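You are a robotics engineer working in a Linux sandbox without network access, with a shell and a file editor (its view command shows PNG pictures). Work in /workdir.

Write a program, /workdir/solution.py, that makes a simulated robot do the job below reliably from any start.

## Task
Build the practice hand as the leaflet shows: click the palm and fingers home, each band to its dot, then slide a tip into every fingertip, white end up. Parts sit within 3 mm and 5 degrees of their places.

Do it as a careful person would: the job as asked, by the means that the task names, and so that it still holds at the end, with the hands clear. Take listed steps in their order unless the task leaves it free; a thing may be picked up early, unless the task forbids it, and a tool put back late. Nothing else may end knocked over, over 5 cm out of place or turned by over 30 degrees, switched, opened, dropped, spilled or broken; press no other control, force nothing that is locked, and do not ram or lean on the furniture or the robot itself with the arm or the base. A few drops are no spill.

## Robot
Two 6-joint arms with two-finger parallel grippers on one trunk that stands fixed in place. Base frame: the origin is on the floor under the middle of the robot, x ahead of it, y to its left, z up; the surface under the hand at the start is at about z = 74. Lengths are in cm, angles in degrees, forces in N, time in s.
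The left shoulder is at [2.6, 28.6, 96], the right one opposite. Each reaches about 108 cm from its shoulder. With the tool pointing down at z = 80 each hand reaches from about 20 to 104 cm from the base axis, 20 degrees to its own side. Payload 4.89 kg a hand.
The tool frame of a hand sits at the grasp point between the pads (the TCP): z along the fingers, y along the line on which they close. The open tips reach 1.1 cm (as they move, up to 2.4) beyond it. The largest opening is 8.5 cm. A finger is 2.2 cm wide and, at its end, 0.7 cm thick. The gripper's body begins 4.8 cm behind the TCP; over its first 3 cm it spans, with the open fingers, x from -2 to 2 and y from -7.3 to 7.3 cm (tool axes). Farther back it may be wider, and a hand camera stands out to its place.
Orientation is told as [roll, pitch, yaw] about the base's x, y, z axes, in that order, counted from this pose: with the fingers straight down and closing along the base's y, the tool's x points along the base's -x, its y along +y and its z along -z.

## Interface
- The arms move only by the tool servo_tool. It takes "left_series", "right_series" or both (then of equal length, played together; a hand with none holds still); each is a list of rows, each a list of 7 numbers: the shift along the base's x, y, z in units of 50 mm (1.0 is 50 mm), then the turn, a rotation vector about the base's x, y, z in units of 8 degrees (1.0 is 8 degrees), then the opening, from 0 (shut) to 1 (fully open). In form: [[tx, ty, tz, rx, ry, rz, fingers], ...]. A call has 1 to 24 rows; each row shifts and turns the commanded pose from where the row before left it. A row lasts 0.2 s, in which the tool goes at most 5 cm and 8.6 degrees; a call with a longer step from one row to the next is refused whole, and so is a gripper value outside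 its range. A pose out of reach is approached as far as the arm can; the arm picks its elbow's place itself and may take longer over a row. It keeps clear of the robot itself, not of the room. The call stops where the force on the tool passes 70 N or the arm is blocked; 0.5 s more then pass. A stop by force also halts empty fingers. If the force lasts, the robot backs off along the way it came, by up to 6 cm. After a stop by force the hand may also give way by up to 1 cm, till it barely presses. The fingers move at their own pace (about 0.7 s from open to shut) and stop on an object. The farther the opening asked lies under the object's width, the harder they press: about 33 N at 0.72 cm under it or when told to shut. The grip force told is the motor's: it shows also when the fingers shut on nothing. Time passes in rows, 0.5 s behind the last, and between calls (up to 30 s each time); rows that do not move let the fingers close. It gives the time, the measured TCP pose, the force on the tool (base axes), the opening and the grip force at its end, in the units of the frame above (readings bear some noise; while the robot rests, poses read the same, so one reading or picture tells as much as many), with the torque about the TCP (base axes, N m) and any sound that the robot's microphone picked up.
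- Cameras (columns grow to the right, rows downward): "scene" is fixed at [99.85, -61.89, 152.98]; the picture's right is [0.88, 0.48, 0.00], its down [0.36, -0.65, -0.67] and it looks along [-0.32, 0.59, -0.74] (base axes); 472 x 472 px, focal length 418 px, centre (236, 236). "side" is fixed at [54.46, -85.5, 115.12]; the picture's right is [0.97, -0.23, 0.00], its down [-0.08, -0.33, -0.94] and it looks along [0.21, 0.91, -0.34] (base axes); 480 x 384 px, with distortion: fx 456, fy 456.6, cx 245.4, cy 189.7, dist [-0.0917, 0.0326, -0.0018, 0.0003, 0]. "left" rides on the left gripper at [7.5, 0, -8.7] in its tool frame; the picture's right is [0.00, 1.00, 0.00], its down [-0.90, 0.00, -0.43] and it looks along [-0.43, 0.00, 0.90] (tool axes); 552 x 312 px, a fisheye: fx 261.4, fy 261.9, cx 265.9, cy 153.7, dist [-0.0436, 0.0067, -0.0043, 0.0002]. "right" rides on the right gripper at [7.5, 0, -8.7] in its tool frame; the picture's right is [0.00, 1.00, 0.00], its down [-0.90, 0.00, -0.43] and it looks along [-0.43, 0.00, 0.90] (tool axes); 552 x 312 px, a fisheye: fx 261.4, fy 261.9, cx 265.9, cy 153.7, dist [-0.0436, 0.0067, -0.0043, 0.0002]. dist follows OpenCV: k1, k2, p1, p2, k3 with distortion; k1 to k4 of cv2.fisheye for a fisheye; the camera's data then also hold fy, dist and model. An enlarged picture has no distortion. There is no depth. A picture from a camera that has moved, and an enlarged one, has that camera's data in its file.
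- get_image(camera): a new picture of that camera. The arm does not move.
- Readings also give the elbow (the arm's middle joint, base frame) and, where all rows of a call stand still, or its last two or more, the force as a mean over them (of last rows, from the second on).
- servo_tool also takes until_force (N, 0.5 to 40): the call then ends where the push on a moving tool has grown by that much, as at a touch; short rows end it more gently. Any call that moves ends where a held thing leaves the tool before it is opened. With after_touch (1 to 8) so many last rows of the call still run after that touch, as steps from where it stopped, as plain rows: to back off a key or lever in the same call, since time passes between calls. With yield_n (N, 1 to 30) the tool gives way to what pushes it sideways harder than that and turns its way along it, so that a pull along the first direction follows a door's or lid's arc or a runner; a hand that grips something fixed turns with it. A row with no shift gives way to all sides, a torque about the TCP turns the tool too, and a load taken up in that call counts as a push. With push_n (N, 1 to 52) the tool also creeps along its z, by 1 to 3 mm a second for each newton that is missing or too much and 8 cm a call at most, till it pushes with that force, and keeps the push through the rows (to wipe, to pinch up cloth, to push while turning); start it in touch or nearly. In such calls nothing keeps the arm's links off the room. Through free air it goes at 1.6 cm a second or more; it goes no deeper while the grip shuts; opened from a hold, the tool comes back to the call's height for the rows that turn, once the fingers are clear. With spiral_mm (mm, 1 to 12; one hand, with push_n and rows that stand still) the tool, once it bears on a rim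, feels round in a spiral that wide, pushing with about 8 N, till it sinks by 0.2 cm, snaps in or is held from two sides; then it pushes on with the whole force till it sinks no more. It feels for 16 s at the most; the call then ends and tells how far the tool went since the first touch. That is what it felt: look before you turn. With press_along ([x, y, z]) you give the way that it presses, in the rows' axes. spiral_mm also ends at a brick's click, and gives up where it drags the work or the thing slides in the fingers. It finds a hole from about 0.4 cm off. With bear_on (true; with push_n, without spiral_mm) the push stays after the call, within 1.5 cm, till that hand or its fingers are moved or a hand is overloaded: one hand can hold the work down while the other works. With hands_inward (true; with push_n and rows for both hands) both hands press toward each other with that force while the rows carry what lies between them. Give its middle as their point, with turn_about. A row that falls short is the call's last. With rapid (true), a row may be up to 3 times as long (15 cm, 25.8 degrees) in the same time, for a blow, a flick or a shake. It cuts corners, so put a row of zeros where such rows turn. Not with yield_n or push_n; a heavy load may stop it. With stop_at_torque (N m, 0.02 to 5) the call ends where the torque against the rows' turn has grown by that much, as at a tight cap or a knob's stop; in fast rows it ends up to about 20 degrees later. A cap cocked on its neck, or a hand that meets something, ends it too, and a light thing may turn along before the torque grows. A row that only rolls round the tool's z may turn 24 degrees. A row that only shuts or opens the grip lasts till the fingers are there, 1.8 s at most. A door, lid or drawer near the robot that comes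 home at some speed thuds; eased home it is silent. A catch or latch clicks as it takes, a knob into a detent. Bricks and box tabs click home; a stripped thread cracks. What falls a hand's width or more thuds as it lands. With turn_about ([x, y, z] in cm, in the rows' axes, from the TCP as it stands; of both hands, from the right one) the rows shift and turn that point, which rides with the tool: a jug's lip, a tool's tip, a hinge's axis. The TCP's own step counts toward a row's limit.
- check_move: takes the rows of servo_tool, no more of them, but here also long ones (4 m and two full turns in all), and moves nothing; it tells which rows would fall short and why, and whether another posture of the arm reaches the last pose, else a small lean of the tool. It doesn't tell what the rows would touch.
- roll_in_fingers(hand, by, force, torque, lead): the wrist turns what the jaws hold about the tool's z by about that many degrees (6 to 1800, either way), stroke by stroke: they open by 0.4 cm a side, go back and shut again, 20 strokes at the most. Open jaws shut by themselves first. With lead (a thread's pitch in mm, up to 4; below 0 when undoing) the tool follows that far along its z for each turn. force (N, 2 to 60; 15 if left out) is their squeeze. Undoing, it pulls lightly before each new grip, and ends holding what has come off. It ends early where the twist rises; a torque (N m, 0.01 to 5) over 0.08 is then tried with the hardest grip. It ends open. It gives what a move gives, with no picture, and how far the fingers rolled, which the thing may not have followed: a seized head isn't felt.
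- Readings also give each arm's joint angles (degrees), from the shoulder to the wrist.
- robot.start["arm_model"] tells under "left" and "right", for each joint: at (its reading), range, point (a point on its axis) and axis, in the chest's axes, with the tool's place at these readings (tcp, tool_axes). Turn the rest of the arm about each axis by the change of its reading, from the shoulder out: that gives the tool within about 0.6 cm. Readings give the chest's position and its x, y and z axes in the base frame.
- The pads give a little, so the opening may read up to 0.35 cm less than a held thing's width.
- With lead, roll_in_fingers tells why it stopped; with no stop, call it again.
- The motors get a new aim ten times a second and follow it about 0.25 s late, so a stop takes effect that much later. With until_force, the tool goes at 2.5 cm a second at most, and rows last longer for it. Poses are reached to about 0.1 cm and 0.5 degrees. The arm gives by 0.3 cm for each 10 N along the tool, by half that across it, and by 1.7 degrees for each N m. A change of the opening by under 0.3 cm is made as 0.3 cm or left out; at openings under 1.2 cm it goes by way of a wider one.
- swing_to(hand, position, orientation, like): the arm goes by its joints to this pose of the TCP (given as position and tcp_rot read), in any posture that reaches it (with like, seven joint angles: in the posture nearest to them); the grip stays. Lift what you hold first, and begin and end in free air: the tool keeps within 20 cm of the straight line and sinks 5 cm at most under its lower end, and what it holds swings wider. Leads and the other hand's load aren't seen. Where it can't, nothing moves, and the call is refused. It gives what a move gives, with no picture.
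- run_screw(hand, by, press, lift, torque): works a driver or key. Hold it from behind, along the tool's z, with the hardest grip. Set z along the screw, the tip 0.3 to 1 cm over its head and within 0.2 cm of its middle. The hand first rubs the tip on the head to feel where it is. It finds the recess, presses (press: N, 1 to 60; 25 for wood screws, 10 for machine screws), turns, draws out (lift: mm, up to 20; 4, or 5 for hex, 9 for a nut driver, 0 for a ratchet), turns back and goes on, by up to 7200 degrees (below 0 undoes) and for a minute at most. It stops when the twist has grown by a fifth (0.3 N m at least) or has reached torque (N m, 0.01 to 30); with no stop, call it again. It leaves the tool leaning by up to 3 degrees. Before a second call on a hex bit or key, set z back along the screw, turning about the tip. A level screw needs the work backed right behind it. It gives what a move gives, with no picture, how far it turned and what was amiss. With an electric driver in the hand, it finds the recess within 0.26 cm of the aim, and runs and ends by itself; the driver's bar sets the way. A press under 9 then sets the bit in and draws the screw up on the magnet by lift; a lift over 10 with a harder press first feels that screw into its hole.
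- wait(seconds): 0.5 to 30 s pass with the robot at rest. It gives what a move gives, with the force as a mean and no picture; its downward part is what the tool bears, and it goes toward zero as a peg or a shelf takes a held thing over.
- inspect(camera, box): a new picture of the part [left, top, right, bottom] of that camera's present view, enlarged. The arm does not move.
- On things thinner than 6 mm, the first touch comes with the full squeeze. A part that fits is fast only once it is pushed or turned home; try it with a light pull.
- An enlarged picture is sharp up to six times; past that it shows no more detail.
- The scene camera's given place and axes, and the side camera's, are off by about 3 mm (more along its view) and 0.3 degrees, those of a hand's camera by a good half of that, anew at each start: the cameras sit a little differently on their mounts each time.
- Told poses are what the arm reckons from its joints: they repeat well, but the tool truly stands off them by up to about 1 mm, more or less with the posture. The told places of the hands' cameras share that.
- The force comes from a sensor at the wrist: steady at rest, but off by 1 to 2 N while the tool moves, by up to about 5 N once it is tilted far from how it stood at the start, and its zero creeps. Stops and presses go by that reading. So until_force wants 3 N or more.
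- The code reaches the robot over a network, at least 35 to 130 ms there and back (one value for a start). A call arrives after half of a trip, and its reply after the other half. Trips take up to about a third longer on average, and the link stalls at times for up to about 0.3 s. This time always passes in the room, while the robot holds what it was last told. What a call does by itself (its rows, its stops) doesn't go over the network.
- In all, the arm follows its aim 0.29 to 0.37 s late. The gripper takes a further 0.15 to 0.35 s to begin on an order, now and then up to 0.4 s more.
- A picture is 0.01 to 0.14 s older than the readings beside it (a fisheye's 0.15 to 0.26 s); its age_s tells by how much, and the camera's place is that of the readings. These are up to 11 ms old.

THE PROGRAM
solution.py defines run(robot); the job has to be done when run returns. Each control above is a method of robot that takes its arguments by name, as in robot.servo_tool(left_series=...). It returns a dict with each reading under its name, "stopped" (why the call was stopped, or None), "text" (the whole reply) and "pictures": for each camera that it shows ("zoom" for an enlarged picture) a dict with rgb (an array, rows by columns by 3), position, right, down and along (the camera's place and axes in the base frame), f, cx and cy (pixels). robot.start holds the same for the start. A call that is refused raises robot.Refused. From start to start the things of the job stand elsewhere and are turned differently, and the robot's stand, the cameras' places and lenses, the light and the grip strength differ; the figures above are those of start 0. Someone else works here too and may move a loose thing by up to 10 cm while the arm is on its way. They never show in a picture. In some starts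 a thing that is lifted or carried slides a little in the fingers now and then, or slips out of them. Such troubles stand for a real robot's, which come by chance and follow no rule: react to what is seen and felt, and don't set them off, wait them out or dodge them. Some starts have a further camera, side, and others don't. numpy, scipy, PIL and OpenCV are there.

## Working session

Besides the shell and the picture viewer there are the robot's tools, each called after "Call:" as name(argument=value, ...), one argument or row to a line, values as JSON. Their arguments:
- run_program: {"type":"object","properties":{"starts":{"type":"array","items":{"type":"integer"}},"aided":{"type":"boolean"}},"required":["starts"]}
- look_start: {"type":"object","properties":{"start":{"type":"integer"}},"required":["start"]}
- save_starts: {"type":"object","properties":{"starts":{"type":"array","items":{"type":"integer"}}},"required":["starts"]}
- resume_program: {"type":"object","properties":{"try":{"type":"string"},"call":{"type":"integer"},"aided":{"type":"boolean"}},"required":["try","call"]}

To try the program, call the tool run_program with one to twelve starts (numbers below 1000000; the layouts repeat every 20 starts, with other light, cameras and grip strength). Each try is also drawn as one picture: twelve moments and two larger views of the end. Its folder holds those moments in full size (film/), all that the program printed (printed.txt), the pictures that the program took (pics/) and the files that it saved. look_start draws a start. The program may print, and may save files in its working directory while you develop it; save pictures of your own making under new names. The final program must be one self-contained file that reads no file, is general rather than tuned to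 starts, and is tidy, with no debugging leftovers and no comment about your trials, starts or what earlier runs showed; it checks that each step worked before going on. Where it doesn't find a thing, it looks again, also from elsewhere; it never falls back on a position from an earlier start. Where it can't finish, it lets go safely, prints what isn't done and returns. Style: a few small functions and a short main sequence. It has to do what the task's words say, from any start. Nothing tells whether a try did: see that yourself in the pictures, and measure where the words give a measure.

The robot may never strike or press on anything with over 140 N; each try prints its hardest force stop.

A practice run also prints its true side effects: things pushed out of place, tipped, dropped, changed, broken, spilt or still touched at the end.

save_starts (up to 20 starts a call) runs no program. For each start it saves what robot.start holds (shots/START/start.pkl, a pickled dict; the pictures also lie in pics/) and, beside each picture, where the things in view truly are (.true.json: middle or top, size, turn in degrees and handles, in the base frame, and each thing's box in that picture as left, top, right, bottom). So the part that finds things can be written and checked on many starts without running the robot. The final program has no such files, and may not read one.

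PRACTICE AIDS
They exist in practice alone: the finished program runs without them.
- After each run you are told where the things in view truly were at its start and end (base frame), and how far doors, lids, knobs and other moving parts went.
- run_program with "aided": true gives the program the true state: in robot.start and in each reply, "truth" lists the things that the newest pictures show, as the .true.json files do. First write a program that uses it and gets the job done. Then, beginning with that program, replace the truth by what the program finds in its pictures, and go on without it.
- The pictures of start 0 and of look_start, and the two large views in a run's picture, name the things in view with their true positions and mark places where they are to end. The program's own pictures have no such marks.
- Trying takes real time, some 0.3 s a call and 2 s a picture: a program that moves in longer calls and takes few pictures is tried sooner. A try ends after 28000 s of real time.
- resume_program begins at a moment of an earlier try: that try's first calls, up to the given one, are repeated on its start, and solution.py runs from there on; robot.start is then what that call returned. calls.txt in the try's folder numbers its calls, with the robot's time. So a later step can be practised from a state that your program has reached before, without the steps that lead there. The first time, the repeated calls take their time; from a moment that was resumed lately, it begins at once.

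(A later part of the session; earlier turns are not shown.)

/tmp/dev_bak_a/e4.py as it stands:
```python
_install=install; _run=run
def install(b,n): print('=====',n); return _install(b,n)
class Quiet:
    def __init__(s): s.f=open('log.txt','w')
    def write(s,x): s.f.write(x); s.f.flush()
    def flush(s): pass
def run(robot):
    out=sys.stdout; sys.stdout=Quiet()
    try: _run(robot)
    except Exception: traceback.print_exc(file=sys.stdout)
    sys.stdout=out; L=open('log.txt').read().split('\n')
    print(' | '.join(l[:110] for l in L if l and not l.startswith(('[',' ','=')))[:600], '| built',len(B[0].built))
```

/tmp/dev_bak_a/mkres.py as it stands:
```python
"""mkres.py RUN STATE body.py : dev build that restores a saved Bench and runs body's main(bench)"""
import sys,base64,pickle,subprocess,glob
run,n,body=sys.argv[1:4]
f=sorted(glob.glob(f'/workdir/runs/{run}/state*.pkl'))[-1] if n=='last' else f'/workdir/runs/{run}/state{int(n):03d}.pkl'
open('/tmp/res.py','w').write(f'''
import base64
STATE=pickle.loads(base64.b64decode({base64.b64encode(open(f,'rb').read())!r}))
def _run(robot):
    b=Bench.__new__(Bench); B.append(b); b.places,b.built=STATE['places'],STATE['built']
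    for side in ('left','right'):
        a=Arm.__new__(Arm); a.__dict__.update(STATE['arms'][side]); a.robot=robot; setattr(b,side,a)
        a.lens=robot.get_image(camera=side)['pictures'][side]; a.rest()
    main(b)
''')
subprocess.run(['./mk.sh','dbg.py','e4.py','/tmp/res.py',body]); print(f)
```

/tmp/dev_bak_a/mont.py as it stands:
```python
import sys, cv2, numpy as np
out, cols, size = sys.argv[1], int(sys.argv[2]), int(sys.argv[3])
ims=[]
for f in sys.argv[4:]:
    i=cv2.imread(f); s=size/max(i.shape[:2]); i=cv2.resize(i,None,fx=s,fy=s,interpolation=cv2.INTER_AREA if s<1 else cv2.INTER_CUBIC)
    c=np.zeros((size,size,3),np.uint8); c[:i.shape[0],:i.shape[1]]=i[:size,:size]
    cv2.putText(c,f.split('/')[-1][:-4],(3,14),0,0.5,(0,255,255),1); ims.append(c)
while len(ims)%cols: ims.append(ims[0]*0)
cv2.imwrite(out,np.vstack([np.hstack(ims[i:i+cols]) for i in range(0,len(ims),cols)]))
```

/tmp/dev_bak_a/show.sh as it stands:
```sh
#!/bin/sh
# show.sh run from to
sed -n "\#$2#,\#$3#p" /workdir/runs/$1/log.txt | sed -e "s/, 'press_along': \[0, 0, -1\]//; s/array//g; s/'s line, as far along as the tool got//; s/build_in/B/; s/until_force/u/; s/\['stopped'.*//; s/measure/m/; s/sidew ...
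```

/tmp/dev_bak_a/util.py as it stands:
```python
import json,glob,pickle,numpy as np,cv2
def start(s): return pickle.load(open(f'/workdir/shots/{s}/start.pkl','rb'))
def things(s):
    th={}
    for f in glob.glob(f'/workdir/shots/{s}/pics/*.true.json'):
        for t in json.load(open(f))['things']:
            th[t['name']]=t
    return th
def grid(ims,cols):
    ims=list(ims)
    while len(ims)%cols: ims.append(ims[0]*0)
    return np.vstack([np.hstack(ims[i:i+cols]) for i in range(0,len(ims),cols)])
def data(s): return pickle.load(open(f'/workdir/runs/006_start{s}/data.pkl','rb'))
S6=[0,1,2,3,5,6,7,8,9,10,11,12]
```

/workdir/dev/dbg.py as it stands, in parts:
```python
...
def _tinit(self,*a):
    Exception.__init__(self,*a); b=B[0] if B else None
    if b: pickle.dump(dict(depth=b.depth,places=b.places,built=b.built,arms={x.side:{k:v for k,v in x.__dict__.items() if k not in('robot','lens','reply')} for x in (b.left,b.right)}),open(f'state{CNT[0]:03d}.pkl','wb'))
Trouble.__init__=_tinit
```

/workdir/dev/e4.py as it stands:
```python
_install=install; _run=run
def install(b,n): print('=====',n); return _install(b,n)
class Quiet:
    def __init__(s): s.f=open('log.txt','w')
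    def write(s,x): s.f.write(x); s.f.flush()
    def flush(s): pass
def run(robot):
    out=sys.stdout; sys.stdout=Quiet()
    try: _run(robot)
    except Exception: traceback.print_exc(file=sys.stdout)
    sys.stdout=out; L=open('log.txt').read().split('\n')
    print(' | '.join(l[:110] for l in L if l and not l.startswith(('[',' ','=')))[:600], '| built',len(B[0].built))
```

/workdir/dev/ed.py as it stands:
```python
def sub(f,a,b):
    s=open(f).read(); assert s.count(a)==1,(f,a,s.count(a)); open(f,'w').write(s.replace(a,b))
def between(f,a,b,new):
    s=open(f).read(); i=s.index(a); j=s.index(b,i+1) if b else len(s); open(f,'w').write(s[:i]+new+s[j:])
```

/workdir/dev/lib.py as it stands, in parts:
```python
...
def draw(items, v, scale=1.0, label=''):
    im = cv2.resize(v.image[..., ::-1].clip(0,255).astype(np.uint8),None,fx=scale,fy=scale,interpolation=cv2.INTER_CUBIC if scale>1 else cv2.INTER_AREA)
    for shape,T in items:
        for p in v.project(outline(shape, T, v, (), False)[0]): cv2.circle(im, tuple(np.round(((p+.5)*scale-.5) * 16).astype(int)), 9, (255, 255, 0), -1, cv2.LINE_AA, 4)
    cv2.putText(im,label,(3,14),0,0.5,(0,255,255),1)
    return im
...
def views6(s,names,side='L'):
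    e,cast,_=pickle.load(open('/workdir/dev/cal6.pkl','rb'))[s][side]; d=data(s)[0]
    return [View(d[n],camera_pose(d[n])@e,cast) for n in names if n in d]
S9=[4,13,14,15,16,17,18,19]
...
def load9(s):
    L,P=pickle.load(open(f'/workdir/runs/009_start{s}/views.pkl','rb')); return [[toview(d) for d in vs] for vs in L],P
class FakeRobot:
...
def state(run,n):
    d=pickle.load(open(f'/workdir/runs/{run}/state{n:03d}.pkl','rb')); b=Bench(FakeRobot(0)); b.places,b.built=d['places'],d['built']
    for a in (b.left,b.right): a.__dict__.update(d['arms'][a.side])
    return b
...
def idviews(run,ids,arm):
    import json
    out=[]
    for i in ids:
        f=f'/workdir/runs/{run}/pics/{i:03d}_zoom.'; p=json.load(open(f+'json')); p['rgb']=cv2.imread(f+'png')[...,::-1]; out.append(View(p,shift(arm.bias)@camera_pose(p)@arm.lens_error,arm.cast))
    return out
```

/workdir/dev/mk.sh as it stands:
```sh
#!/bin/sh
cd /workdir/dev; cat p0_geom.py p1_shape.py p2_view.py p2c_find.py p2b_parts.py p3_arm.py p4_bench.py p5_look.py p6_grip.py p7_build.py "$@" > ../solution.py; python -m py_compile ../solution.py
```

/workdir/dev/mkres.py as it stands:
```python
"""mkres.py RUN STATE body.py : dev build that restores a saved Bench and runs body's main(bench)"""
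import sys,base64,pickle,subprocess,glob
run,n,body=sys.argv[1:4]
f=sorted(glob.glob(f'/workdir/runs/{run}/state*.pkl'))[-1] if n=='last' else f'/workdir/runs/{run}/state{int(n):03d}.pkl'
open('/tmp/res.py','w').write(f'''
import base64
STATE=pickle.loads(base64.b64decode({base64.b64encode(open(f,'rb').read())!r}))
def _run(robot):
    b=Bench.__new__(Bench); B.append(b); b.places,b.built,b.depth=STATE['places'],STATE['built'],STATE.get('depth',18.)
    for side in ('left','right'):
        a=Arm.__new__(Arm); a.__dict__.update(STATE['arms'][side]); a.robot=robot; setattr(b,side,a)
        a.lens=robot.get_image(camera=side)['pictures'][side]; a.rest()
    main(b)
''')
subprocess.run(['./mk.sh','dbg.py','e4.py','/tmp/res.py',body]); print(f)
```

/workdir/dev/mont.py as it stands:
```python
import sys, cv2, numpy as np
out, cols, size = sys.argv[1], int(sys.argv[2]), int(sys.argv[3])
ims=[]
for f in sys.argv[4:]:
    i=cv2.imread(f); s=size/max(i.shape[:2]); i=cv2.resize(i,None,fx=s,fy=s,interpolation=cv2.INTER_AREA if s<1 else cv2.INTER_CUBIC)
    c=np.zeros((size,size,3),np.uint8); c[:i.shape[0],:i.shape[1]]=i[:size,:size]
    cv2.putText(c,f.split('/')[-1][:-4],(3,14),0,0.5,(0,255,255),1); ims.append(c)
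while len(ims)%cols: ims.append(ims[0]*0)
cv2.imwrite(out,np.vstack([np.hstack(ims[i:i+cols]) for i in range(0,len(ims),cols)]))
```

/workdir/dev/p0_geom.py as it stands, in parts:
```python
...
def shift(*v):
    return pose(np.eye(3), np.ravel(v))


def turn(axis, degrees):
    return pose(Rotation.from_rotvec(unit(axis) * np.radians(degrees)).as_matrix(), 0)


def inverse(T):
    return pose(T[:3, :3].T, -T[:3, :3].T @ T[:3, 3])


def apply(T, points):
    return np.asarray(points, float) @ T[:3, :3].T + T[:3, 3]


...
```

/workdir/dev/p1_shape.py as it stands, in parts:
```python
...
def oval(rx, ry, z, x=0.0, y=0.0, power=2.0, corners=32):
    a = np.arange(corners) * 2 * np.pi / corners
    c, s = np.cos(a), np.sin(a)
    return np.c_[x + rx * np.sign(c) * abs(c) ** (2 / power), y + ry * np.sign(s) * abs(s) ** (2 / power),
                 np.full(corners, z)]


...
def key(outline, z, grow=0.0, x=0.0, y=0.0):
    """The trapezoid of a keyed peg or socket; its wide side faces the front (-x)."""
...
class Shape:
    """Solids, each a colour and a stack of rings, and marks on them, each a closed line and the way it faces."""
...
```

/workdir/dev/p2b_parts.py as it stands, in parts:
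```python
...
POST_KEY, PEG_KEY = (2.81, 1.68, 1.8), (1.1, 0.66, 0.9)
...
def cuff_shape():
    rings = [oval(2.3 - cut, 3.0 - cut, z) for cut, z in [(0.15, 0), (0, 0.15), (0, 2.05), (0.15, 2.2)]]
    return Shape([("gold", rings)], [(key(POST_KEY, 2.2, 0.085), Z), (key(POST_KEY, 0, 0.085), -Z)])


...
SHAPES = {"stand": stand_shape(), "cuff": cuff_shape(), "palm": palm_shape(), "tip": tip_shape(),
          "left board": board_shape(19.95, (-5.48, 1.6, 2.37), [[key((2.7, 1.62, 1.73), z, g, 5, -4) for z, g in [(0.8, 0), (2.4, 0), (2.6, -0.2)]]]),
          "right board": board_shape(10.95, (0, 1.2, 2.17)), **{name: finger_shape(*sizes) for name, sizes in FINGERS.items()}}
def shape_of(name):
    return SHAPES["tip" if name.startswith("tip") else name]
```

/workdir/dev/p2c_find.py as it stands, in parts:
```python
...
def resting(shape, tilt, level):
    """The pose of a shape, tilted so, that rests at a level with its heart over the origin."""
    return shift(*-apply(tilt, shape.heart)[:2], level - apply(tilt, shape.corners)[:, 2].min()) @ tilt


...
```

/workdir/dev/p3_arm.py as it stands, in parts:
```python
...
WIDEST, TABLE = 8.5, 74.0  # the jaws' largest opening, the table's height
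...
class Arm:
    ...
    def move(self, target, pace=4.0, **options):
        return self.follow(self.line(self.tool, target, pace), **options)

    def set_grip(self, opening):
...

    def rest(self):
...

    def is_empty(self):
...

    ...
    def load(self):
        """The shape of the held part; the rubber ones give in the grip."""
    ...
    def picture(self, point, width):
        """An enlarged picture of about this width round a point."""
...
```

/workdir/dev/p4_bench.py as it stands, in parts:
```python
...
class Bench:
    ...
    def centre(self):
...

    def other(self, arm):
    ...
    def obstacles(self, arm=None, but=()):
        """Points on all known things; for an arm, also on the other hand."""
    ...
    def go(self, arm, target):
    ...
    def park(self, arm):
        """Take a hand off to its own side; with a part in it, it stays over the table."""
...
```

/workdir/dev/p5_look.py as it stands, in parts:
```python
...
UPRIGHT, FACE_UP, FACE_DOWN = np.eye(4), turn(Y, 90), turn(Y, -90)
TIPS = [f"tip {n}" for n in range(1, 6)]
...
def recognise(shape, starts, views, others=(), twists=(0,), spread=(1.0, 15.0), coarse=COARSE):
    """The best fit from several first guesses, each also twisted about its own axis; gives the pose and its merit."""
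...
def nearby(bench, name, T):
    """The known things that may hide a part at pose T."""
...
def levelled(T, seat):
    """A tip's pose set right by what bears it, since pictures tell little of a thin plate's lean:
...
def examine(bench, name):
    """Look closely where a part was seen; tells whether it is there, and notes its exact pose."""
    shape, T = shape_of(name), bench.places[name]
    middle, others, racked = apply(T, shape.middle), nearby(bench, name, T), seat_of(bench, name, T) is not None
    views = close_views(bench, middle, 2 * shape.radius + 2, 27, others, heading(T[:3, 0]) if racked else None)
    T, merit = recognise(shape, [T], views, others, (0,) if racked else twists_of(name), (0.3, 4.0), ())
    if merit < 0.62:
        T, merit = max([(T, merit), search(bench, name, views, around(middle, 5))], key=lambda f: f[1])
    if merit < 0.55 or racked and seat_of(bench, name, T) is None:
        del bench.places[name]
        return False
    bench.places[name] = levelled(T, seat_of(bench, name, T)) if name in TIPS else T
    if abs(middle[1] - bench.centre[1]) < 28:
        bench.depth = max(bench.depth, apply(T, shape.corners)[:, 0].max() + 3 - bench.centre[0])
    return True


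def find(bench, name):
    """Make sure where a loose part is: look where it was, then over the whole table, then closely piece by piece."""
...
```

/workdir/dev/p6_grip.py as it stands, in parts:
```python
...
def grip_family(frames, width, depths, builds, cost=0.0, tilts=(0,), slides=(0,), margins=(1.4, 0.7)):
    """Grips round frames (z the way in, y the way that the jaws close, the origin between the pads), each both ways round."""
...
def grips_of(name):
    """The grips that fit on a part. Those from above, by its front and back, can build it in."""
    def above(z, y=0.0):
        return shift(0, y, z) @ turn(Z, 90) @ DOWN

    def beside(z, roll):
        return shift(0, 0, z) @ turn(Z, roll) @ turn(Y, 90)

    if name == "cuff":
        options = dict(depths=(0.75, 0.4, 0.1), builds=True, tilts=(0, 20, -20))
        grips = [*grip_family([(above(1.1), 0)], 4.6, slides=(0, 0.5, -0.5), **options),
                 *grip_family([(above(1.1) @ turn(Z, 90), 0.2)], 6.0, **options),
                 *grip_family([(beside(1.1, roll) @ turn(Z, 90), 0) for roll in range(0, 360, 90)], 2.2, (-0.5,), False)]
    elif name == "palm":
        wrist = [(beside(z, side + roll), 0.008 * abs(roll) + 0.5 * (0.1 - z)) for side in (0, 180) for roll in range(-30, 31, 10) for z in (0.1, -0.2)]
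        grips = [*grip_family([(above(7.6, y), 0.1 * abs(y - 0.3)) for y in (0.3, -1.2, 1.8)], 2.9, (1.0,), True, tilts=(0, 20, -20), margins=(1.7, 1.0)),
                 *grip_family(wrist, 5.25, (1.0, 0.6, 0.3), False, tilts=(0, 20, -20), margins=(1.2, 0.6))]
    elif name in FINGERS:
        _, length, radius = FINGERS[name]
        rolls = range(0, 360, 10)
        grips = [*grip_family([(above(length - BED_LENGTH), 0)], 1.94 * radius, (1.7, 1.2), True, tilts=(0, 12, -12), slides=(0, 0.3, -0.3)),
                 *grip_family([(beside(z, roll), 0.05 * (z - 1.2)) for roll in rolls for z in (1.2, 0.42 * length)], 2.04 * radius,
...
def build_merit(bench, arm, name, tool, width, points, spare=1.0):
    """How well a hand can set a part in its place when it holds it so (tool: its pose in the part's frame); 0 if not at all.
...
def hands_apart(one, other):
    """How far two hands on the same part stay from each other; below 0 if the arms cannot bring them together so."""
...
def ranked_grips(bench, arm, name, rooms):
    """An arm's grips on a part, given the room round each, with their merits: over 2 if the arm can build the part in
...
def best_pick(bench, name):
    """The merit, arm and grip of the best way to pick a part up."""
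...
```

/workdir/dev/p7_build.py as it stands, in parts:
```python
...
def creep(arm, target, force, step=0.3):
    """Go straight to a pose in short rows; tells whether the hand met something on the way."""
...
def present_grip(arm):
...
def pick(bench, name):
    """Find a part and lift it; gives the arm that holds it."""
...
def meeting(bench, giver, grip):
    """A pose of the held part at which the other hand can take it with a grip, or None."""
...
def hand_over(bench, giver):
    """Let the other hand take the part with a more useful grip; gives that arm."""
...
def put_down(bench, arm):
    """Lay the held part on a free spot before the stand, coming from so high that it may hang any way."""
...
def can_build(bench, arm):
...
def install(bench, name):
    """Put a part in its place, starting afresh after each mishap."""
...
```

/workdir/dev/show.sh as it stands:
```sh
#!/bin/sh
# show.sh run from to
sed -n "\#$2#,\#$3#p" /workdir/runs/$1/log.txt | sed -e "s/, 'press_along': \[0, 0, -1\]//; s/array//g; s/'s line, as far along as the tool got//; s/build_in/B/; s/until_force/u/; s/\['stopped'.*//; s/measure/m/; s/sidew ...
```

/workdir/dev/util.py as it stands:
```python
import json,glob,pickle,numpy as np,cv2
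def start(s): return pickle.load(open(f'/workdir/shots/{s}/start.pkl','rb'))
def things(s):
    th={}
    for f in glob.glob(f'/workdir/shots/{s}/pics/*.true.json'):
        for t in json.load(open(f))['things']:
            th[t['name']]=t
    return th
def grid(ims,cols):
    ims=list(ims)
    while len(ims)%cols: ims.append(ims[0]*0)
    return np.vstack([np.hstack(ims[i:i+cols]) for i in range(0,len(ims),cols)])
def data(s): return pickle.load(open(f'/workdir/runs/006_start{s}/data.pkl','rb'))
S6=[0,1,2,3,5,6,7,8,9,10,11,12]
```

View /workdir/v/a.jpg

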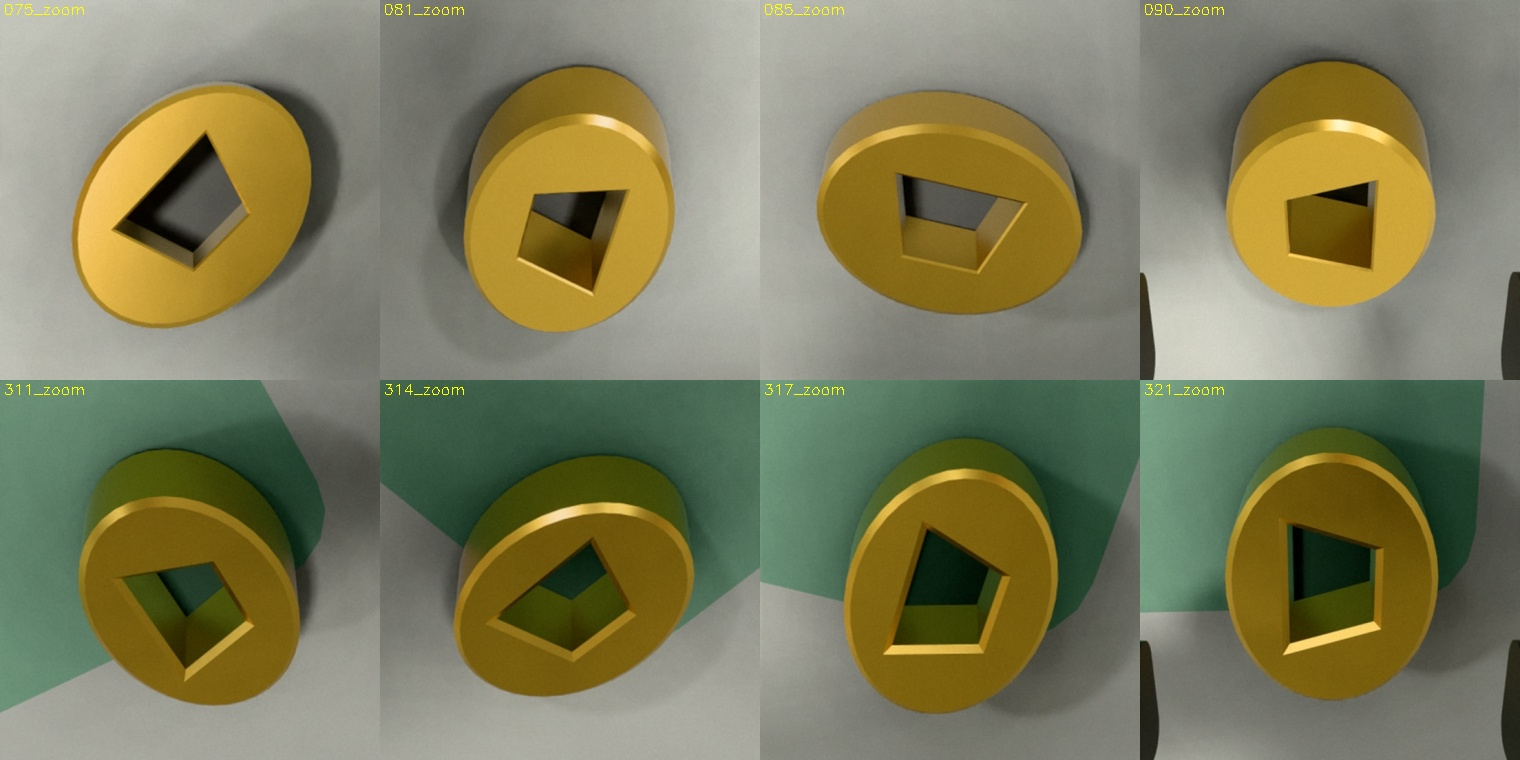

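```bash
cd /workdir/dev; grep -n "twists" p*.py | cut -c1-170; python - <<'E'
from ed import *
sub('p2b_parts.py','''    return Shape([("gold", rings)], [(key(POST_KEY, 2.2, 0.085), Z), (key(POST_KEY, 0, 0.085), -Z)])''','''    lead_in = [(key(POST_KEY, 0, 0.235), -Z), (key(POST_KEY, 0.2, 0.035), -Z)]
    return Shape([("gold", rings)], [(key(POST_KEY, 2.2, 0.085), Z), *lead_in])''')
E
cat > t_c.py <<'E'
from lib import *
sh=SHAPES['cuff']; F=shift(0,0,2.2)@turn(X,180)
def both(T,V,o): return [round(recognise(sh,[A],V,o,(0,),(0.3,4.),())[1],2) for A in (T,T@F)]
for s in S9:
    L,P=load9(s); b=Bench(FakeRobot(s)); b.places=dict(P); T=P['cuff']; T=T if T[2,2]>0 else T@F
    print(s,both(T,L[3],nearby(b,'cuff',T)),end='; ')
P=pickle.load(open('places20.pkl','rb'))
for s in S6:
    b=Bench(FakeRobot(s)); b.places=P[s]; T=P[s]['cuff']; T=T if T[2,2]>0 else T@F
    print(s,both(T,views6(s,['cuff'+str(k) for k in range(3)]),nearby(b,'cuff',T)),end='; ')
b=state('027_start83',21); V=idviews('028_start83',(311,314,317),b.left); print('flipped',both(b.places['cuff'],V,()))
E
python t_c.py
```

```text
p5_look.py:11:def recognise(shape, starts, views, others=(), twists=(0,), spread=(1.0, 15.0), coarse=COARSE):
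p5_look.py:16:        results += [fit(shape, T @ turn(Z, twist), views, FINE, spread) for twist in twists]
p5_look.py:32:def twists_of(name):
p5_look.py:73:                found.append(recognise(shape, starts, views, nearby(bench, name, starts[0]), twists_of(name)))
p5_look.py:94:        T, _ = recognise(shape, [bench.places["stand"]], views, twists=range(0, 360, 15), spread=flat)
p5_look.py:171:    T, merit = recognise(shape, [T], views, others, (0,) if racked else twists_of(name), (0.3, 4.0), ())
p5_look.py:209:            T = recognise(SHAPES["palm"], [T @ palm], views, twists=range(-30, 31, 10), spread=flat, coarse=())[0] @ inverse(palm)
p7_build.py:53:    shape, spread, twists = arm.load(), (0.2, 0.2, 0.2, 2.0, 2.0, 5.0), (0, -7, 7) if arm.holds in FINGERS else (0,)
p7_build.py:56:    T, merit = recognise(shape, [arm.tool @ arm.in_hand], views, others, twists, spread, coarse=())
p7_build.py:57:    slid, slid_merit = recognise(shape, slipped_poses(arm, shape, views, others), views, others, twists, spread, coarse=())
4 [0.87, 0.68]; 13 [0.89, 0.68]; 14 [0.91, 0.72]; 15 [0.92, 0.69]; 16 [0.92, 0.69]; 17 [0.93, 0.71]; 18 [0.87, 0.67]; 19 [0.89, 0.69]; 0 [0.94, 0.7]; 1 [0.88, 0.68]; 2 [0.82, 0.62]; 3 [0.93, 0.69]; 5 [0.91, 0.69]; 6 [0.91, 0.67]; 7 [0.9, 0.65]; 8 [0.9, 0.68]; 9 [0.88, 0.64]; 10 [0.89, 0.67]; 11 [0.86, 0.65]; 12 [0.88, 0.64]; flipped [0.79, 0.75]
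```

```bash
cd /workdir/dev; cat > x.py <<'E'
from lib import *
b=state('027_start83',21); V=idviews('028_start83',(311,314,317),b.left); T=b.places['cuff']; print(T[2,2]); F=shift(0,0,2.2)@turn(X,180)
rings = [oval(2.3 - cut, 3.0 - cut, z) for cut, z in [(0.15, 0), (0, 0.15), (0, 2.05), (0.15, 2.2)]]
A=T@F if T[2,2]>0 else T
for g in (.17,.2,.235,.27,.3):
    print(g,[round(recognise(Shape([('gold',rings)],[(key(POST_KEY,0,g),-Z)]),[A],V,(),(0,),(.3,4.),())[1],2)],[[round(recognise(Shape([('gold',rings)],[(key(POST_KEY,0,g),-Z),(key(POST_KEY,d,h),-Z)]),[A],V,(),(0,),(.3,4.),())[1],2) for d in (.1,.15,.2,.25)] for h in (0.03,.07,.1)])
sh=SHAPES['cuff']; A=recognise(sh,[A],V,(),(0,),(.3,4.),())[0]
cv2.imwrite('/workdir/v/a.jpg',np.hstack([draw([(sh,A)],v)[130:430,100:450].repeat(3,0).repeat(3,1)[::2,::2] for v in V]))
E
python x.py
```

```text
0.9999979649404726
0.17 [0.88] [[0.85, 0.88, 0.87, 0.88], [0.8, 0.79, 0.83, 0.88], [0.77, 0.78, 0.82, 0.88]]
0.2 [0.88] [[0.86, 0.89, 0.88, 0.88], [0.81, 0.8, 0.84, 0.88], [0.77, 0.79, 0.83, 0.88]]
0.235 [0.74] [[0.75, 0.76, 0.75, 0.74], [0.68, 0.68, 0.72, 0.74], [0.66, 0.67, 0.71, 0.74]]
0.27 [0.72] [[0.72, 0.74, 0.73, 0.72], [0.66, 0.66, 0.69, 0.72], [0.63, 0.65, 0.68, 0.72]]
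0.3 [0.72] [[0.72, 0.74, 0.73, 0.72], [0.66, 0.66, 0.69, 0.72], [0.63, 0.65, 0.68, 0.72]]
```

View /workdir/v/a.jpg

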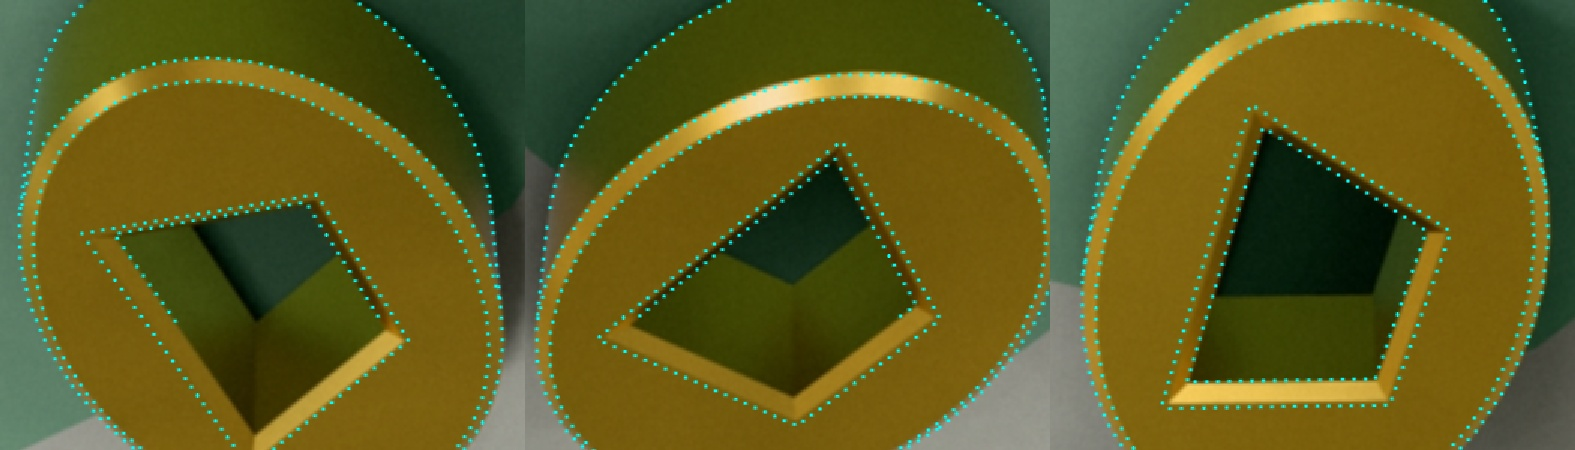

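```bash
cd /workdir/dev; python - <<'E'
from ed import *
sub('p2b_parts.py','[(key(POST_KEY, 0, 0.235), -Z), (key(POST_KEY, 0.2, 0.035), -Z)]','[(key(POST_KEY, 0, 0.185), -Z), (key(POST_KEY, 0.15, 0.035), -Z)]')
sub('p5_look.py','''    bench.places[name] = levelled(''','''    if name == "cuff":  # its faces differ only by the lead-in of the hole
        T = recognise(shape, [T, T @ shift(0, 0, 2.2) @ turn(X, 180)], views, others, spread=(0.3, 4.0), coarse=())[0]
    bench.places[name] = levelled(''')
between('p6_grip.py','        options = dict(depths=(0.75','    elif name == "palm"','''        grips = [*grip_family([(beside(1.1, roll) @ turn(Z, 90), 0) for roll in range(0, 360, 90)], 2.2, (-0.5, -1.0), False)]
        for builds, frame in [(True, above(1.1)), (False, above(1.1) @ turn(X, 180))]:
            grips += grip_family([(frame, 0)], 4.6, (0.75, 0.4, 0.1), builds, tilts=(0, 20, -20), slides=(0, 0.5, -0.5))
            grips += grip_family([(frame @ turn(Z, 90), 0.2)], 6.0, (0.75, 0.4, 0.1), builds, tilts=(0, 20, -20))
''')
E
python t_c.py; cat > t_h.py <<'E'
from lib import *
def plan(b,n,verbose=True):
    sc,arm,g=best_pick(b,n); line=''
    if g is None: return 'NONE'
    keep=b.places.pop(n); line+=f'{arm.side[0]}(w{g.width:.1f} m{sc:.2f})'
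    for k in range(5):
        m=build_merit(b,arm,n,g.tool,g.width,b.obstacles())
        if m: line+=f' ok{m:.2f}'; break
        arm.holds,arm.in_hand,arm.opening,arm.width=n,inverse(g.tool),g.width,g.width; tk=b.other(arm); held=present_grip(arm); ok=None
        for _,h in ranked_grips(b,tk,n,[hands_apart(held,x)-.1 for x in grips_of(n)])[:60]:
            ok=meeting(b,arm,h)
            if ok is not None: break
        arm.holds=None
        if ok is None: line+=' NOMEET'; break
        c=apply(ok,shape_of(n).middle)-b.centre; line+=f'>{tk.side[0]}(w{h.width:.1f} a{hands_apart(held,h):.1f} at{c.round().astype(int)})'; arm,g=tk,h
    b.places[n]=keep
    return line
if __name__=='__main__':
    P=pickle.load(open('places20.pkl','rb')); sh=SHAPES['cuff']
    for s in (3,2,7):
        b=Bench(FakeRobot(s)); b.places=dict(P[s])
        for tilt,yaw in ((turn(X,180),0),(turn(X,180),70),(FACE_UP,30)):
            b.places['cuff']=shift(*(b.centre[:2]+[-12,5]),0)@turn(Z,yaw)@resting(sh,tilt,TABLE); t=time.time(); print(s,plan(b,'cuff'),round(time.time()-t))
E
python t_h.py
```

```text
4 [0.87, 0.69]; 13 [0.89, 0.68]; 14 [0.91, 0.7]; 15 [0.92, 0.7]; 16 [0.92, 0.68]; 17 [0.93, 0.7]; 18 [0.87, 0.68]; 19 [0.89, 0.69]; 0 [0.94, 0.71]; 1 [0.88, 0.68]; 2 [0.82, 0.63]; 3 [0.93, 0.71]; 5 [0.91, 0.71]; 6 [0.91, 0.66]; 7 [0.9, 0.67]; 8 [0.9, 0.68]; 9 [0.88, 0.66]; 10 [0.89, 0.67]; 11 [0.86, 0.65]; 12 [0.88, 0.67]; flipped [0.79, 0.9]
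3 l(w4.6 m0.37)>r(w2.2 a1.2 at[-8 -7 12])>l(w4.6 a1.2 at[-8 -7 12]) ok0.90 10
3 l(w4.6 m0.41)>r(w2.2 a1.2 at[-8 -7 12])>l(w4.6 a1.2 at[-8 -7 12]) ok0.90 9
3 l(w2.2 m1.27)>r(w6.0 a1.9 at[-8 -7  8]) ok0.90 7
2 l(w4.6 m0.38)>r(w2.2 a1.2 at[-8 -4 11])>l(w4.6 a1.2 at[-8 -4 11]) ok0.90 8
2 l(w4.6 m0.41)>r(w2.2 a1.2 at[-8 -4 11])>l(w4.6 a1.2 at[-8 -4 11]) ok0.90 8
2 l(w2.2 m1.28)>r(w6.0 a1.9 at[-8 -5  8]) ok0.90 7
7 l(w4.6 m0.37)>r(w2.2 a1.2 at[-8 -4 12])>l(w4.6 a1.2 at[-8 -4 12]) ok0.90 9
7 l(w4.6 m0.41)>r(w2.2 a1.2 at[-8 -4 12])>l(w4.6 a1.2 at[-8 -4 12]) ok0.90 8
7 l(w2.2 m1.28)>r(w6.0 a1.9 at[-14  -5   8]) ok0.90 7
```

```bash
cd /workdir/dev; python - <<'E'
from ed import *
between('p7_build.py','    for yaw, pitch, before, height in sorted(','        hands = [(giver','''    choices = itertools.product((8, 11, 14), (0, 7), (9, 13, 18, 24), (0, 25, -25), (0, -20))
    for before, aside, height, yaw, pitch in sorted(choices, key=lambda c: np.abs(c) @ [2, 0.5, 1, 0.3, 0.3]):
        T = shift(bench.centre[0] - before, bench.centre[1] / 2 - aside, TABLE + height) @ turn(Z, yaw) @ turn(Y, pitch) @ level
''')
E
cat > b5.py <<'E'
_take=take
def take(bench,arm,name,grip,T):
    sg=arm.set_grip
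    def spy(o):
        if o==0: arm.rest(); print('  restF before',arm.force)
        sg(o)
    arm.set_grip=spy
    try: _take(bench,arm,name,grip,T)
    finally: del arm.set_grip
_ch=check_hold
def check_hold(bench,arm):
    arm.rest(); print('  restF after',arm.force); _ch(bench,arm)
def main(b):
    ok=[]
    for i in range(10):
        try:
            for a in (b.left,b.right):
                if a.holds:
                    a.rest()
                    if a.is_empty(): a.holds=None
                    else: put_down(b,a)
            a=pick(b,'tip 4'); print('  pinch',a.side,a.width,inverse(a.in_hand)[:3,2:].T.round(2))
            if not can_build(b,a): hand_over(b,a)
            ok.append('+')
        except Trouble as t: print('T',str(t)[:30]); ok.append('-')
    print(''.join(ok))
E
python mkres.py 027_start82 last b5.py
```

```text
/workdir/runs/027_start82/state210.pkl
```

Call:
resume_program(
  try="027_start82",
  call=1090,
)

```text
start 82: the program ran to its end; ended at 2424 s after 79 calls; force stops 0; side effects: none; picture: runs/029_start82/film.png
truly, at the start (base frame, cm): hand stand middle [58.3, 9.0, 77.1], turned -90.0 degrees; gold wrist cuff middle [56.6, 46.7, 75.9], turned -61.0 degrees; long french tip middle [53.1, -9.5, 77.0], turned -111.0 degrees; long french tip middle [51.3, -14.2, 77.0], turned -111.0 degrees; long french tip middle [49.7, -18.9, 77.0], turned -111.0 degrees; long french tip middle [47.9, -23.6, 77.0], turned -111.0 degrees; long french tip middle [46.0, -28.2, 77.0], turned -111.0 degrees; practice palm middle [64.6, 31.8, 76.5], turned 7.0 degrees; practice thumb middle [47.0, 39.2, 75.8], turned 92.0 degrees; index finger middle [50.7, 28.8, 79.4], turned -88.0 degrees; middle finger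 middle [50.5, 33.8, 79.8], turned -88.0 degrees; ring finger middle [50.0, 48.8, 79.5], turned -88.0 degrees; little finger middle [50.3, 38.8, 78.7], turned -88.0 degrees; left practice hand parts board middle [55.8, 39.0, 75.3], turned -88.0 degrees; right practice hand parts board middle [49.6, -18.9, 75.1], turned -111.0 degrees
truly, at the end (base frame, cm): hand stand middle [58.3, 9.0, 77.1], turned -90.0 degrees; gold wrist cuff middle [58.3, 9.0, 76.7], turned -90.0 degrees; long french tip middle [53.0, -9.5, 77.0], turned -111.0 degrees; long french tip middle [58.0, 14.8, 88.5], turned -90.0 degrees; long french tip middle [46.5, 14.9, 74.5], turned 1.0 degrees; long french tip middle [58.0, 5.7, 93.3], turned 90.0 degrees; long french tip middle [43.5, 15.2, 74.1], turned -143.0 degrees; practice palm middle [58.3, 10.3, 82.7], turned -90.0 degrees; practice thumb middle [58.3, 14.8, 85.2], turned -90.0 degrees; index finger middle [58.3, 12.3, 90.6], turned -89.0 degrees; middle finger middle [58.3, 10.1, 91.0], turned -90.0 degrees; ring finger middle [58.3, 7.9, 90.7], turned -90.0 degrees; little finger middle [58.3, 5.7, 89.9], turned -90.0 degrees; left practice hand parts board middle [55.8, 39.1, 75.3], turned -88.0 degrees; right practice hand parts board middle [49.4, -18.9, 75.1], turned -111.0 degrees
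Traceback (most recent call last): | AttributeError: Can't get local object 'take.<locals>.spy' | built 9
```

```bash
cd /workdir/dev; ./show.sh 029_start82 "" "Traceb" | cut -c1-170 | head -30; sed -i "s/if k not in('robot','lens','reply')/if k not in('robot','lens','reply','set_grip')/" dbg.py
```

```text
sed: -e expression #1, char 0: no previous regular expression
```

```bash
cd /workdir/dev; ./show.sh 029_start82 "." "Traceb" | cut -c1-170 | head -24; python mont.py ../v/a.jpg 5 300 $(ls ../runs/029_start82/pics/*_zoom.png | tail -5)
```

```text
  t2268 put_down/creep left 23 {'u': 4} went [-0.02  0.04 -4.22] at [45.33  9.01 76.72] F [-0.5  0.4  1.5] open 1.08 36.7 stopped in row 23 (left hand): FORCE
[1] pick/examine merit 0.90 moved [ 0.02  0.02 -0.61] [  0.59 -19.6   -0.18] []
[2] pick/take/take/sw merit 0.85 moved [ 0.01 -0.04 -0.05] []
  t2315 pick/take/take/creep right 12 {'u': 5} went [ 1.21  0.18 -3.13] at [44.63  9.1  76.51] F [-1.2 -0.9  2.4] open 2.19 0.0 
  restF before [-0.5 -0.3  2.6]
  t2318 pick/take/take right 2 {} went [-0.01  0.04  0.02] at [44.62  9.13 76.53] F [-0.9  0.2  3.5] open 1.08 36.9 
  restF after [-0.5 -0.3 -0.1]
[3] pick/check_hold/check_hold/sw merit 0.62 moved [0.01 0.12 0.03] [1.08]
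  pinch right 1.1 [[ 0.94  0.   -0.34]
 [-2.46 -0.13  0.87]]
  restF after [-1.2  0.  -0.4]
[4] hand_over/check_hold/check_hold/sw merit 0.74 moved [ 0.04  0.1  -0.02] [1.08]
[5] hand_over/take/take/settle merit 0.60 moved [ 0.05  0.06 -0.01] [-0.05  0.17  0.23] [1.08]
[6] hand_over/take/take/settle merit 0.68 moved [ 0.05  0.03 -0.01] [ 3.58 -0.76  0.29] [1.08]
[7] hand_over/take/take/sw merit 0.64 moved [-0.07  0.08 -0.02] [1.08]
  t2349 hand_over/take/take/creep left 12 {'u': 5} went [ 1.1  -2.06 -2.65] at [46.68  7.02 84.06] F [ 1.3  1.9 -1.5] open 1.32 0.0 
  restF before [ 1.2  1.8 -1.2]
  t2352 hand_over/take/take left 2 {} went [0. 0. 0.] at [46.69  7.02 84.06] F [ 1.5  2.  -1.5] open 0.21 30.5 
  restF after [ 1.5  1.7 -1.6]
  t2376 put_down/creep left 24 {'u': 4} went [-0.04  0.01 -1.79] at [45.19 14.81 79.32] F [-1.   0.5  0.7] open 0.21 30.5 stopped in row 11 (left hand): FORCE
[8] pick/examine merit 0.25 moved [-0.02  0.12 -0.15] [ 3.07 -1.36  2.31] []
[9] pick/examine merit 0.87 moved [-0.01  0.06 -0.4 ] [ 0.58  0.34 -4.55] []
[10] pick/take/take/sw merit 0.89 moved [-0.    0.   -0.01] []
  t2421 pick/take/take/creep left 12 {'u': 5} went [ 0.46 -0.63 -2.27] at [43.95 14.66 77.4 ] F [-0.1  1.5 -0.1] open 2.19 0.1 stopped in row 10 (left hand): FO
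```

View /workdir/v/a.jpg

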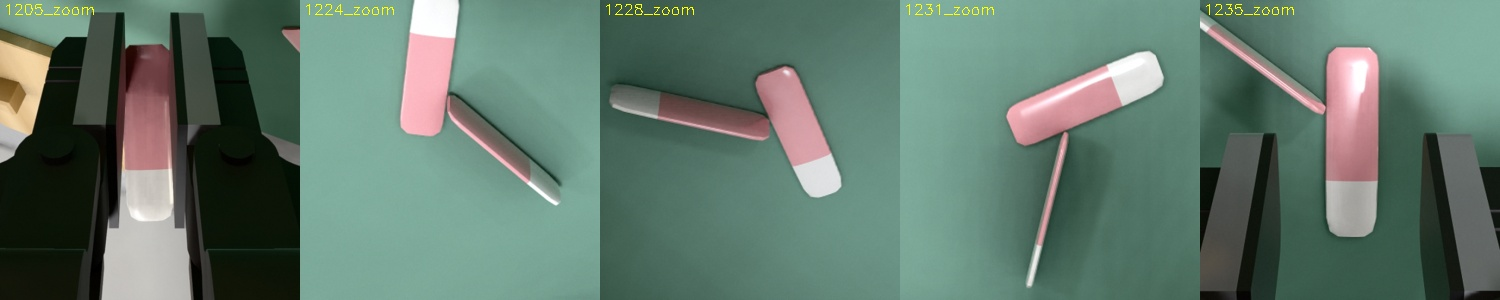

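```bash
cd /workdir/dev; cat > b5.py <<'E'
def main(b):
    install(b,'tip 4')
    n=next(n for n in TIPS if n in b.places and n not in b.built); find(b,n); _,a,g=best_pick(b,n); b.park(b.other(a)); T=b.places[n]
    for tilt in (0,14):
        P=T@shift(1.5*Z)@turn(Y,tilt)@shift(-1.5*Z)@g.tool; a.set_grip(g.opening+.5); b.go(a,P@shift(0,0,-5)); a.rest(); f0=a.force
        a.move(P,.5); a.set_grip(0); a.move(shift(0,0,.8)@P,.3); a.rest(); f1=a.force; a.rest(); print('jam',tilt,(f1-f0).round(1),(a.force-f0).round(1))
        if tilt: a.move(shift(0,0,3)@P,.5); a.rest(); print('jam3',(a.force-f0).round(1)); a.picture(T[:3,3],30)
        creep(a,P,4); a.set_grip(g.opening+.5); a.move(P@shift(0,0,-5),1)
    install(b,n); n=next(n for n in TIPS if n not in b.built)
    ok=[]
    for i in range(10):
        try:
            for a in (b.left,b.right):
                if a.holds:
                    a.rest()
                    if a.is_empty(): a.holds=None
                    else: put_down(b,a)
            a=pick(b,n); print('  pinch',a.side,a.width,inverse(a.in_hand)[:3,2:].T.round(2).ravel())
            if not can_build(b,a): hand_over(b,a)
            ok.append('+')
        except Trouble as t: print('T',str(t)[:30]); ok.append('-')
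    print(''.join(ok))
E
python mkres.py 027_start82 last b5.py
```

```text
/workdir/runs/027_start82/state210.pkl
```

Call:
resume_program(
  try="027_start82",
  call=1090,
)

```text
start 82: the program ran to its end; ended at 6055 s after 2030 calls; force stops 0; side effects: hand tip2 on the floor; picture: runs/030_start82/film.png
truly, at the start (base frame, cm): hand stand middle [58.3, 9.0, 77.1], turned -90.0 degrees; gold wrist cuff middle [56.6, 46.7, 75.9], turned -61.0 degrees; long french tip middle [53.1, -9.5, 77.0], turned -111.0 degrees; long french tip middle [51.3, -14.2, 77.0], turned -111.0 degrees; long french tip middle [49.7, -18.9, 77.0], turned -111.0 degrees; long french tip middle [47.9, -23.6, 77.0], turned -111.0 degrees; long french tip middle [46.0, -28.2, 77.0], turned -111.0 degrees; practice palm middle [64.6, 31.8, 76.5], turned 7.0 degrees; practice thumb middle [47.0, 39.2, 75.8], turned 92.0 degrees; index finger middle [50.7, 28.8, 79.4], turned -88.0 degrees; middle finger middle [50.5, 33.8, 79.8], turned -88.0 degrees; ring finger middle [50.0, 48.8, 79.5], turned -88.0 degrees; little finger middle [50.3, 38.8, 78.7], turned -88.0 degrees; left practice hand parts board middle [55.8, 39.0, 75.3], turned -88.0 degrees; right practice hand parts board middle [49.6, -18.9, 75.1], turned -111.0 degrees
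truly, at the end (base frame, cm): hand stand middle [58.3, 9.0, 77.1], turned -90.0 degrees; gold wrist cuff middle [58.3, 9.0, 76.7], turned -90.0 degrees; long french tip middle [58.0, 7.9, 94.9], turned -90.0 degrees; long french tip middle [58.0, 14.8, 88.5], turned -90.0 degrees; long french tip middle [11.2, 7.0, 0.1], turned -136.0 degrees; long french tip middle [58.0, 5.7, 93.3], turned 90.0 degrees; long french tip middle [58.0, 12.3, 94.7], turned 90.0 degrees; practice palm middle [58.3, 10.3, 82.7], turned -90.0 degrees; practice thumb middle [58.3, 14.8, 85.2], turned -90.0 degrees; index finger middle [58.3, 12.3, 90.6], turned -89.0 degrees; middle finger middle [58.3, 10.1, 91.0], turned -90.0 degrees; ring finger middle [58.3, 7.9, 90.7], turned -90.0 degrees; little finger middle [58.3, 5.7, 89.9], turned -90.0 degrees; left practice hand parts board middle [55.8, 39.1, 75.3], turned -88.0 degrees; right practice hand parts board middle [49.3, -18.6, 75.1], turned -112.0 degrees
tip 4: the other hand cannot take it | tip 4: the right hand did not get to its place (stopped in row 12 (right hand): the held thing left the tool;  | tip 4: the jaws missed it | tip 4: the left hand did not get to its place (stopped in row 16 (left hand): the held thing left the tool; th | tip 4: the jaws missed it | jam 0 [ 0.2 -0.3 -0.4] [ 0.3 -0.3 -0.3] | jam 14 [ 0.3 -0.6 -1.5] [ 0.2 -0.5 -1.4] | jam3 [ 0.4 -0.3 -1.4] | T it is not to be seen | T it is not to be seen | T it is not to be seen | T it is not to be seen | T it is not to be seen | T it is not to be seen | T it is not to be se | built 11
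```

```bash
cd /workdir/dev; ./show.sh 030_start82 "." "jam 0" | grep -v "insert/m\|check_built\|follow_stand" | cut -c1-150 | head -48
```

```text
===== tip 4
  t2267 hand_over/put_down/creep left 23 {'u': 4} went [-0.01  0.03 -4.23] at [45.3   9.04 76.73] F [-1.2  0.5  0.9] open 1.08 37.0 stopped in row 23 
tip 4: the other hand cannot take it
[2] pick/examine merit 0.90 moved [ 0.07  0.02 -0.66] [  0.34 -19.79  -0.2 ] []
[3] pick/take/sw merit 0.87 moved [-0.01 -0.04 -0.02] []
  t2326 pick/take/creep right 12 {'u': 5} went [ 1.11 -0.22 -3.1 ] at [44.5   8.92 76.5 ] F [-0.7  0.1  1. ] open 2.19 0.0 stopped in row 12 (right ha
  t2328 pick/take right 2 {} went [0.   0.   0.02] at [44.5   8.92 76.52] F [-0.4 -0.5  1.3] open 1.08 36.9 
[4] pick/check_hold/sw merit 0.76 moved [-0.01  0.02  0.  ] [1.08]
  t2342 hand_over right 36 {} went [ 5.82 -6.59 10.78] at [50.34  2.36 91.32] F [-1.6 -0.4 -0.2] open 0.0 28.1 heard: thud | stopped in row 12 (right 
tip 4: the right hand did not get to its place (stopped in row 12 (right hand): the held thing left the tool; the commanded pose is now the md one)
[6] pick/examine merit 0.85 moved [-0.01 -0.03 -0.07] [-1.41  0.76 -0.58] []
[7] pick/take/sw merit 0.86 moved [-0.03 -0.   -0.01] []
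  t2428 pick/take/creep left 12 {'u': 5} went [ 0.23  1.02 -3.04] at [35.5   8.   76.58] F [-1.1  0.6  2.2] open 2.25 0.2 stopped in row 12 (left hand
  t2430 pick/take left 2 {} went [-0.05 -0.06  0.17] at [35.45  7.94 76.75] F [-1.8  0.4  6.3] open 0.0 27.2 
tip 4: the jaws missed it
[9] pick/examine merit 0.00 moved [-0.02  0.12 -0.05] [-13.26   1.98   9.3 ] []
[10] pick/examine merit 0.85 moved [-0.03  0.01 -0.05] [ 2.21 -1.17 -0.02] []
[11] pick/take/sw merit 0.89 moved [-0.01  0.01  0.02] []
  t2539 pick/take/creep left 12 {'u': 5} went [ 0.69 -0.93 -2.96] at [44.26 14.4  76.6 ] F [ 0.3  1.5 -0.7] open 2.19 0.0 stopped in row 12 (left hand
  t2541 pick/take left 2 {} went [-0.01  0.01  0.02] at [44.25 14.41 76.62] F [ 0.3  1.1 -0.4] open 1.08 36.5 
[12] pick/check_hold/sw merit 0.78 moved [-0.06 -0.04  0.02] [1.08]
  t2556 hand_over left 58 {} went [ 2.42 -5.1   0.76] at [46.63  9.3  81.33] F [ 0.6  1.2 -1.8] open 0.0 30.0 stopped in row 16 (left hand): the held 
tip 4: the left hand did not get to its place (stopped in row 16 (left hand): the held thing left the tool; the commanded pose is now the md one)
[14] pick/examine merit 0.84 moved [-0.01  0.03 -0.1 ] [ 1.65  0.04 -0.07] []
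[15] pick/take/sw merit 0.86 moved [0.02 0.01 0.07] []
  t2631 pick/take/creep right 12 {'u': 5} went [ 1.18 -0.1  -3.06] at [52.74  0.24 76.5 ] F [-2.1 -0.8  4. ] open 2.19 0.5 
  t2633 pick/take right 2 {} went [-0.04 -0.01 -0.01] at [52.7   0.23 76.49] F [-2.2 -1.9  5.8] open 0.0 28.5 
tip 4: the jaws missed it
[17] pick/examine merit 0.00 moved [ 0. -0.  0.] [ 0.  0. -0.] []
[18] pick/examine merit 0.24 moved [-0.13 -0.07  0.18] [0.53 3.45 0.68] []
[19] pick/examine merit 0.89 moved [-0.18  0.04 -0.43] [ 0.85  0.1  -5.11] []
[20] pick/take/sw merit 0.84 moved [ 0.01 -0.04  0.01] []
  t2739 pick/take/creep right 12 {'u': 5} went [ 0.99 -0.06 -3.04] at [46.09  6.61 76.51] F [-0.5 -0.3  1.4] open 2.19 0.0 stopped in row 12 (right ha
  t2740 pick/take right 2 {} went [0.   0.   0.02] at [46.09  6.61 76.53] F [-0.5 -0.1  1.4] open 1.08 36.4 
[21] pick/check_hold/sw merit 0.61 moved [-0.02  0.1  -0.03] [1.08]
[22] hand_over/check_hold/sw merit 0.73 moved [-0.01  0.09 -0.02] [1.08]
[23] hand_over/take/settle merit 0.63 moved [-0.02  0.08 -0.02] [0.2  1.34 1.95] [1.08]
[24] hand_over/take/settle merit 0.71 moved [-0.02  0.01 -0.02] [ 1.39 -0.64 -0.56] [1.08]
[25] hand_over/take/sw merit 0.69 moved [-0.09  0.01 -0.01] [1.08]
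  t2770 hand_over/take/creep left 12 {'u': 5} went [ 0.93 -1.89 -2.8 ] at [46.56  6.83 83.92] F [ 1.1  1.4 -1.8] open 1.29 0.1 
  t2772 hand_over/take left 2 {} went [ 0.   -0.02  0.01] at [46.56  6.81 83.93] F [ 1.   1.4 -1.3] open 0.21 30.1 
  t2814 insert/creep left 20 {'u': 4} went [ 6.06 -0.01 -0.67] at [58.03 12.73 99.3 ] F [-1.4  0.7  0.4] open 0.21 30.2 
  t2819 insert left 14 {'u': 4} went [ 0.04  0.08 -1.42] at [58.07 12.81 97.9 ] F [-1.   0.9  0.6] open 0.21 30.2 
  t2822 insert/push left 8 {'push_n': 5} went [ 0.01  0.   -0.01] at [58.08 12.81 97.89] F [-1.5  1.2  5.1] open 0.21 30.8 
[37] examine merit 0.78 moved [-0.1  -0.02  0.06] [ 0.91  0.26 -2.49] []
  t2860  right 2 {} went [ 0.   -0.01  0.  ] at [52.73 -9.98 80.  ] F [-0.8  0.1  0.2] open 0.21 30.9 
jam 0 [ 0.2 -0.3 -0.4] [ 0.3 -0.3 -0.3]
  t2865 creep right 3 {'u': 4} went [-0.04 -0.08 -0.82] at [52.79 -9.86 79.99] F [-1.1  0.5  0.6] open 0.21 30.5 
```

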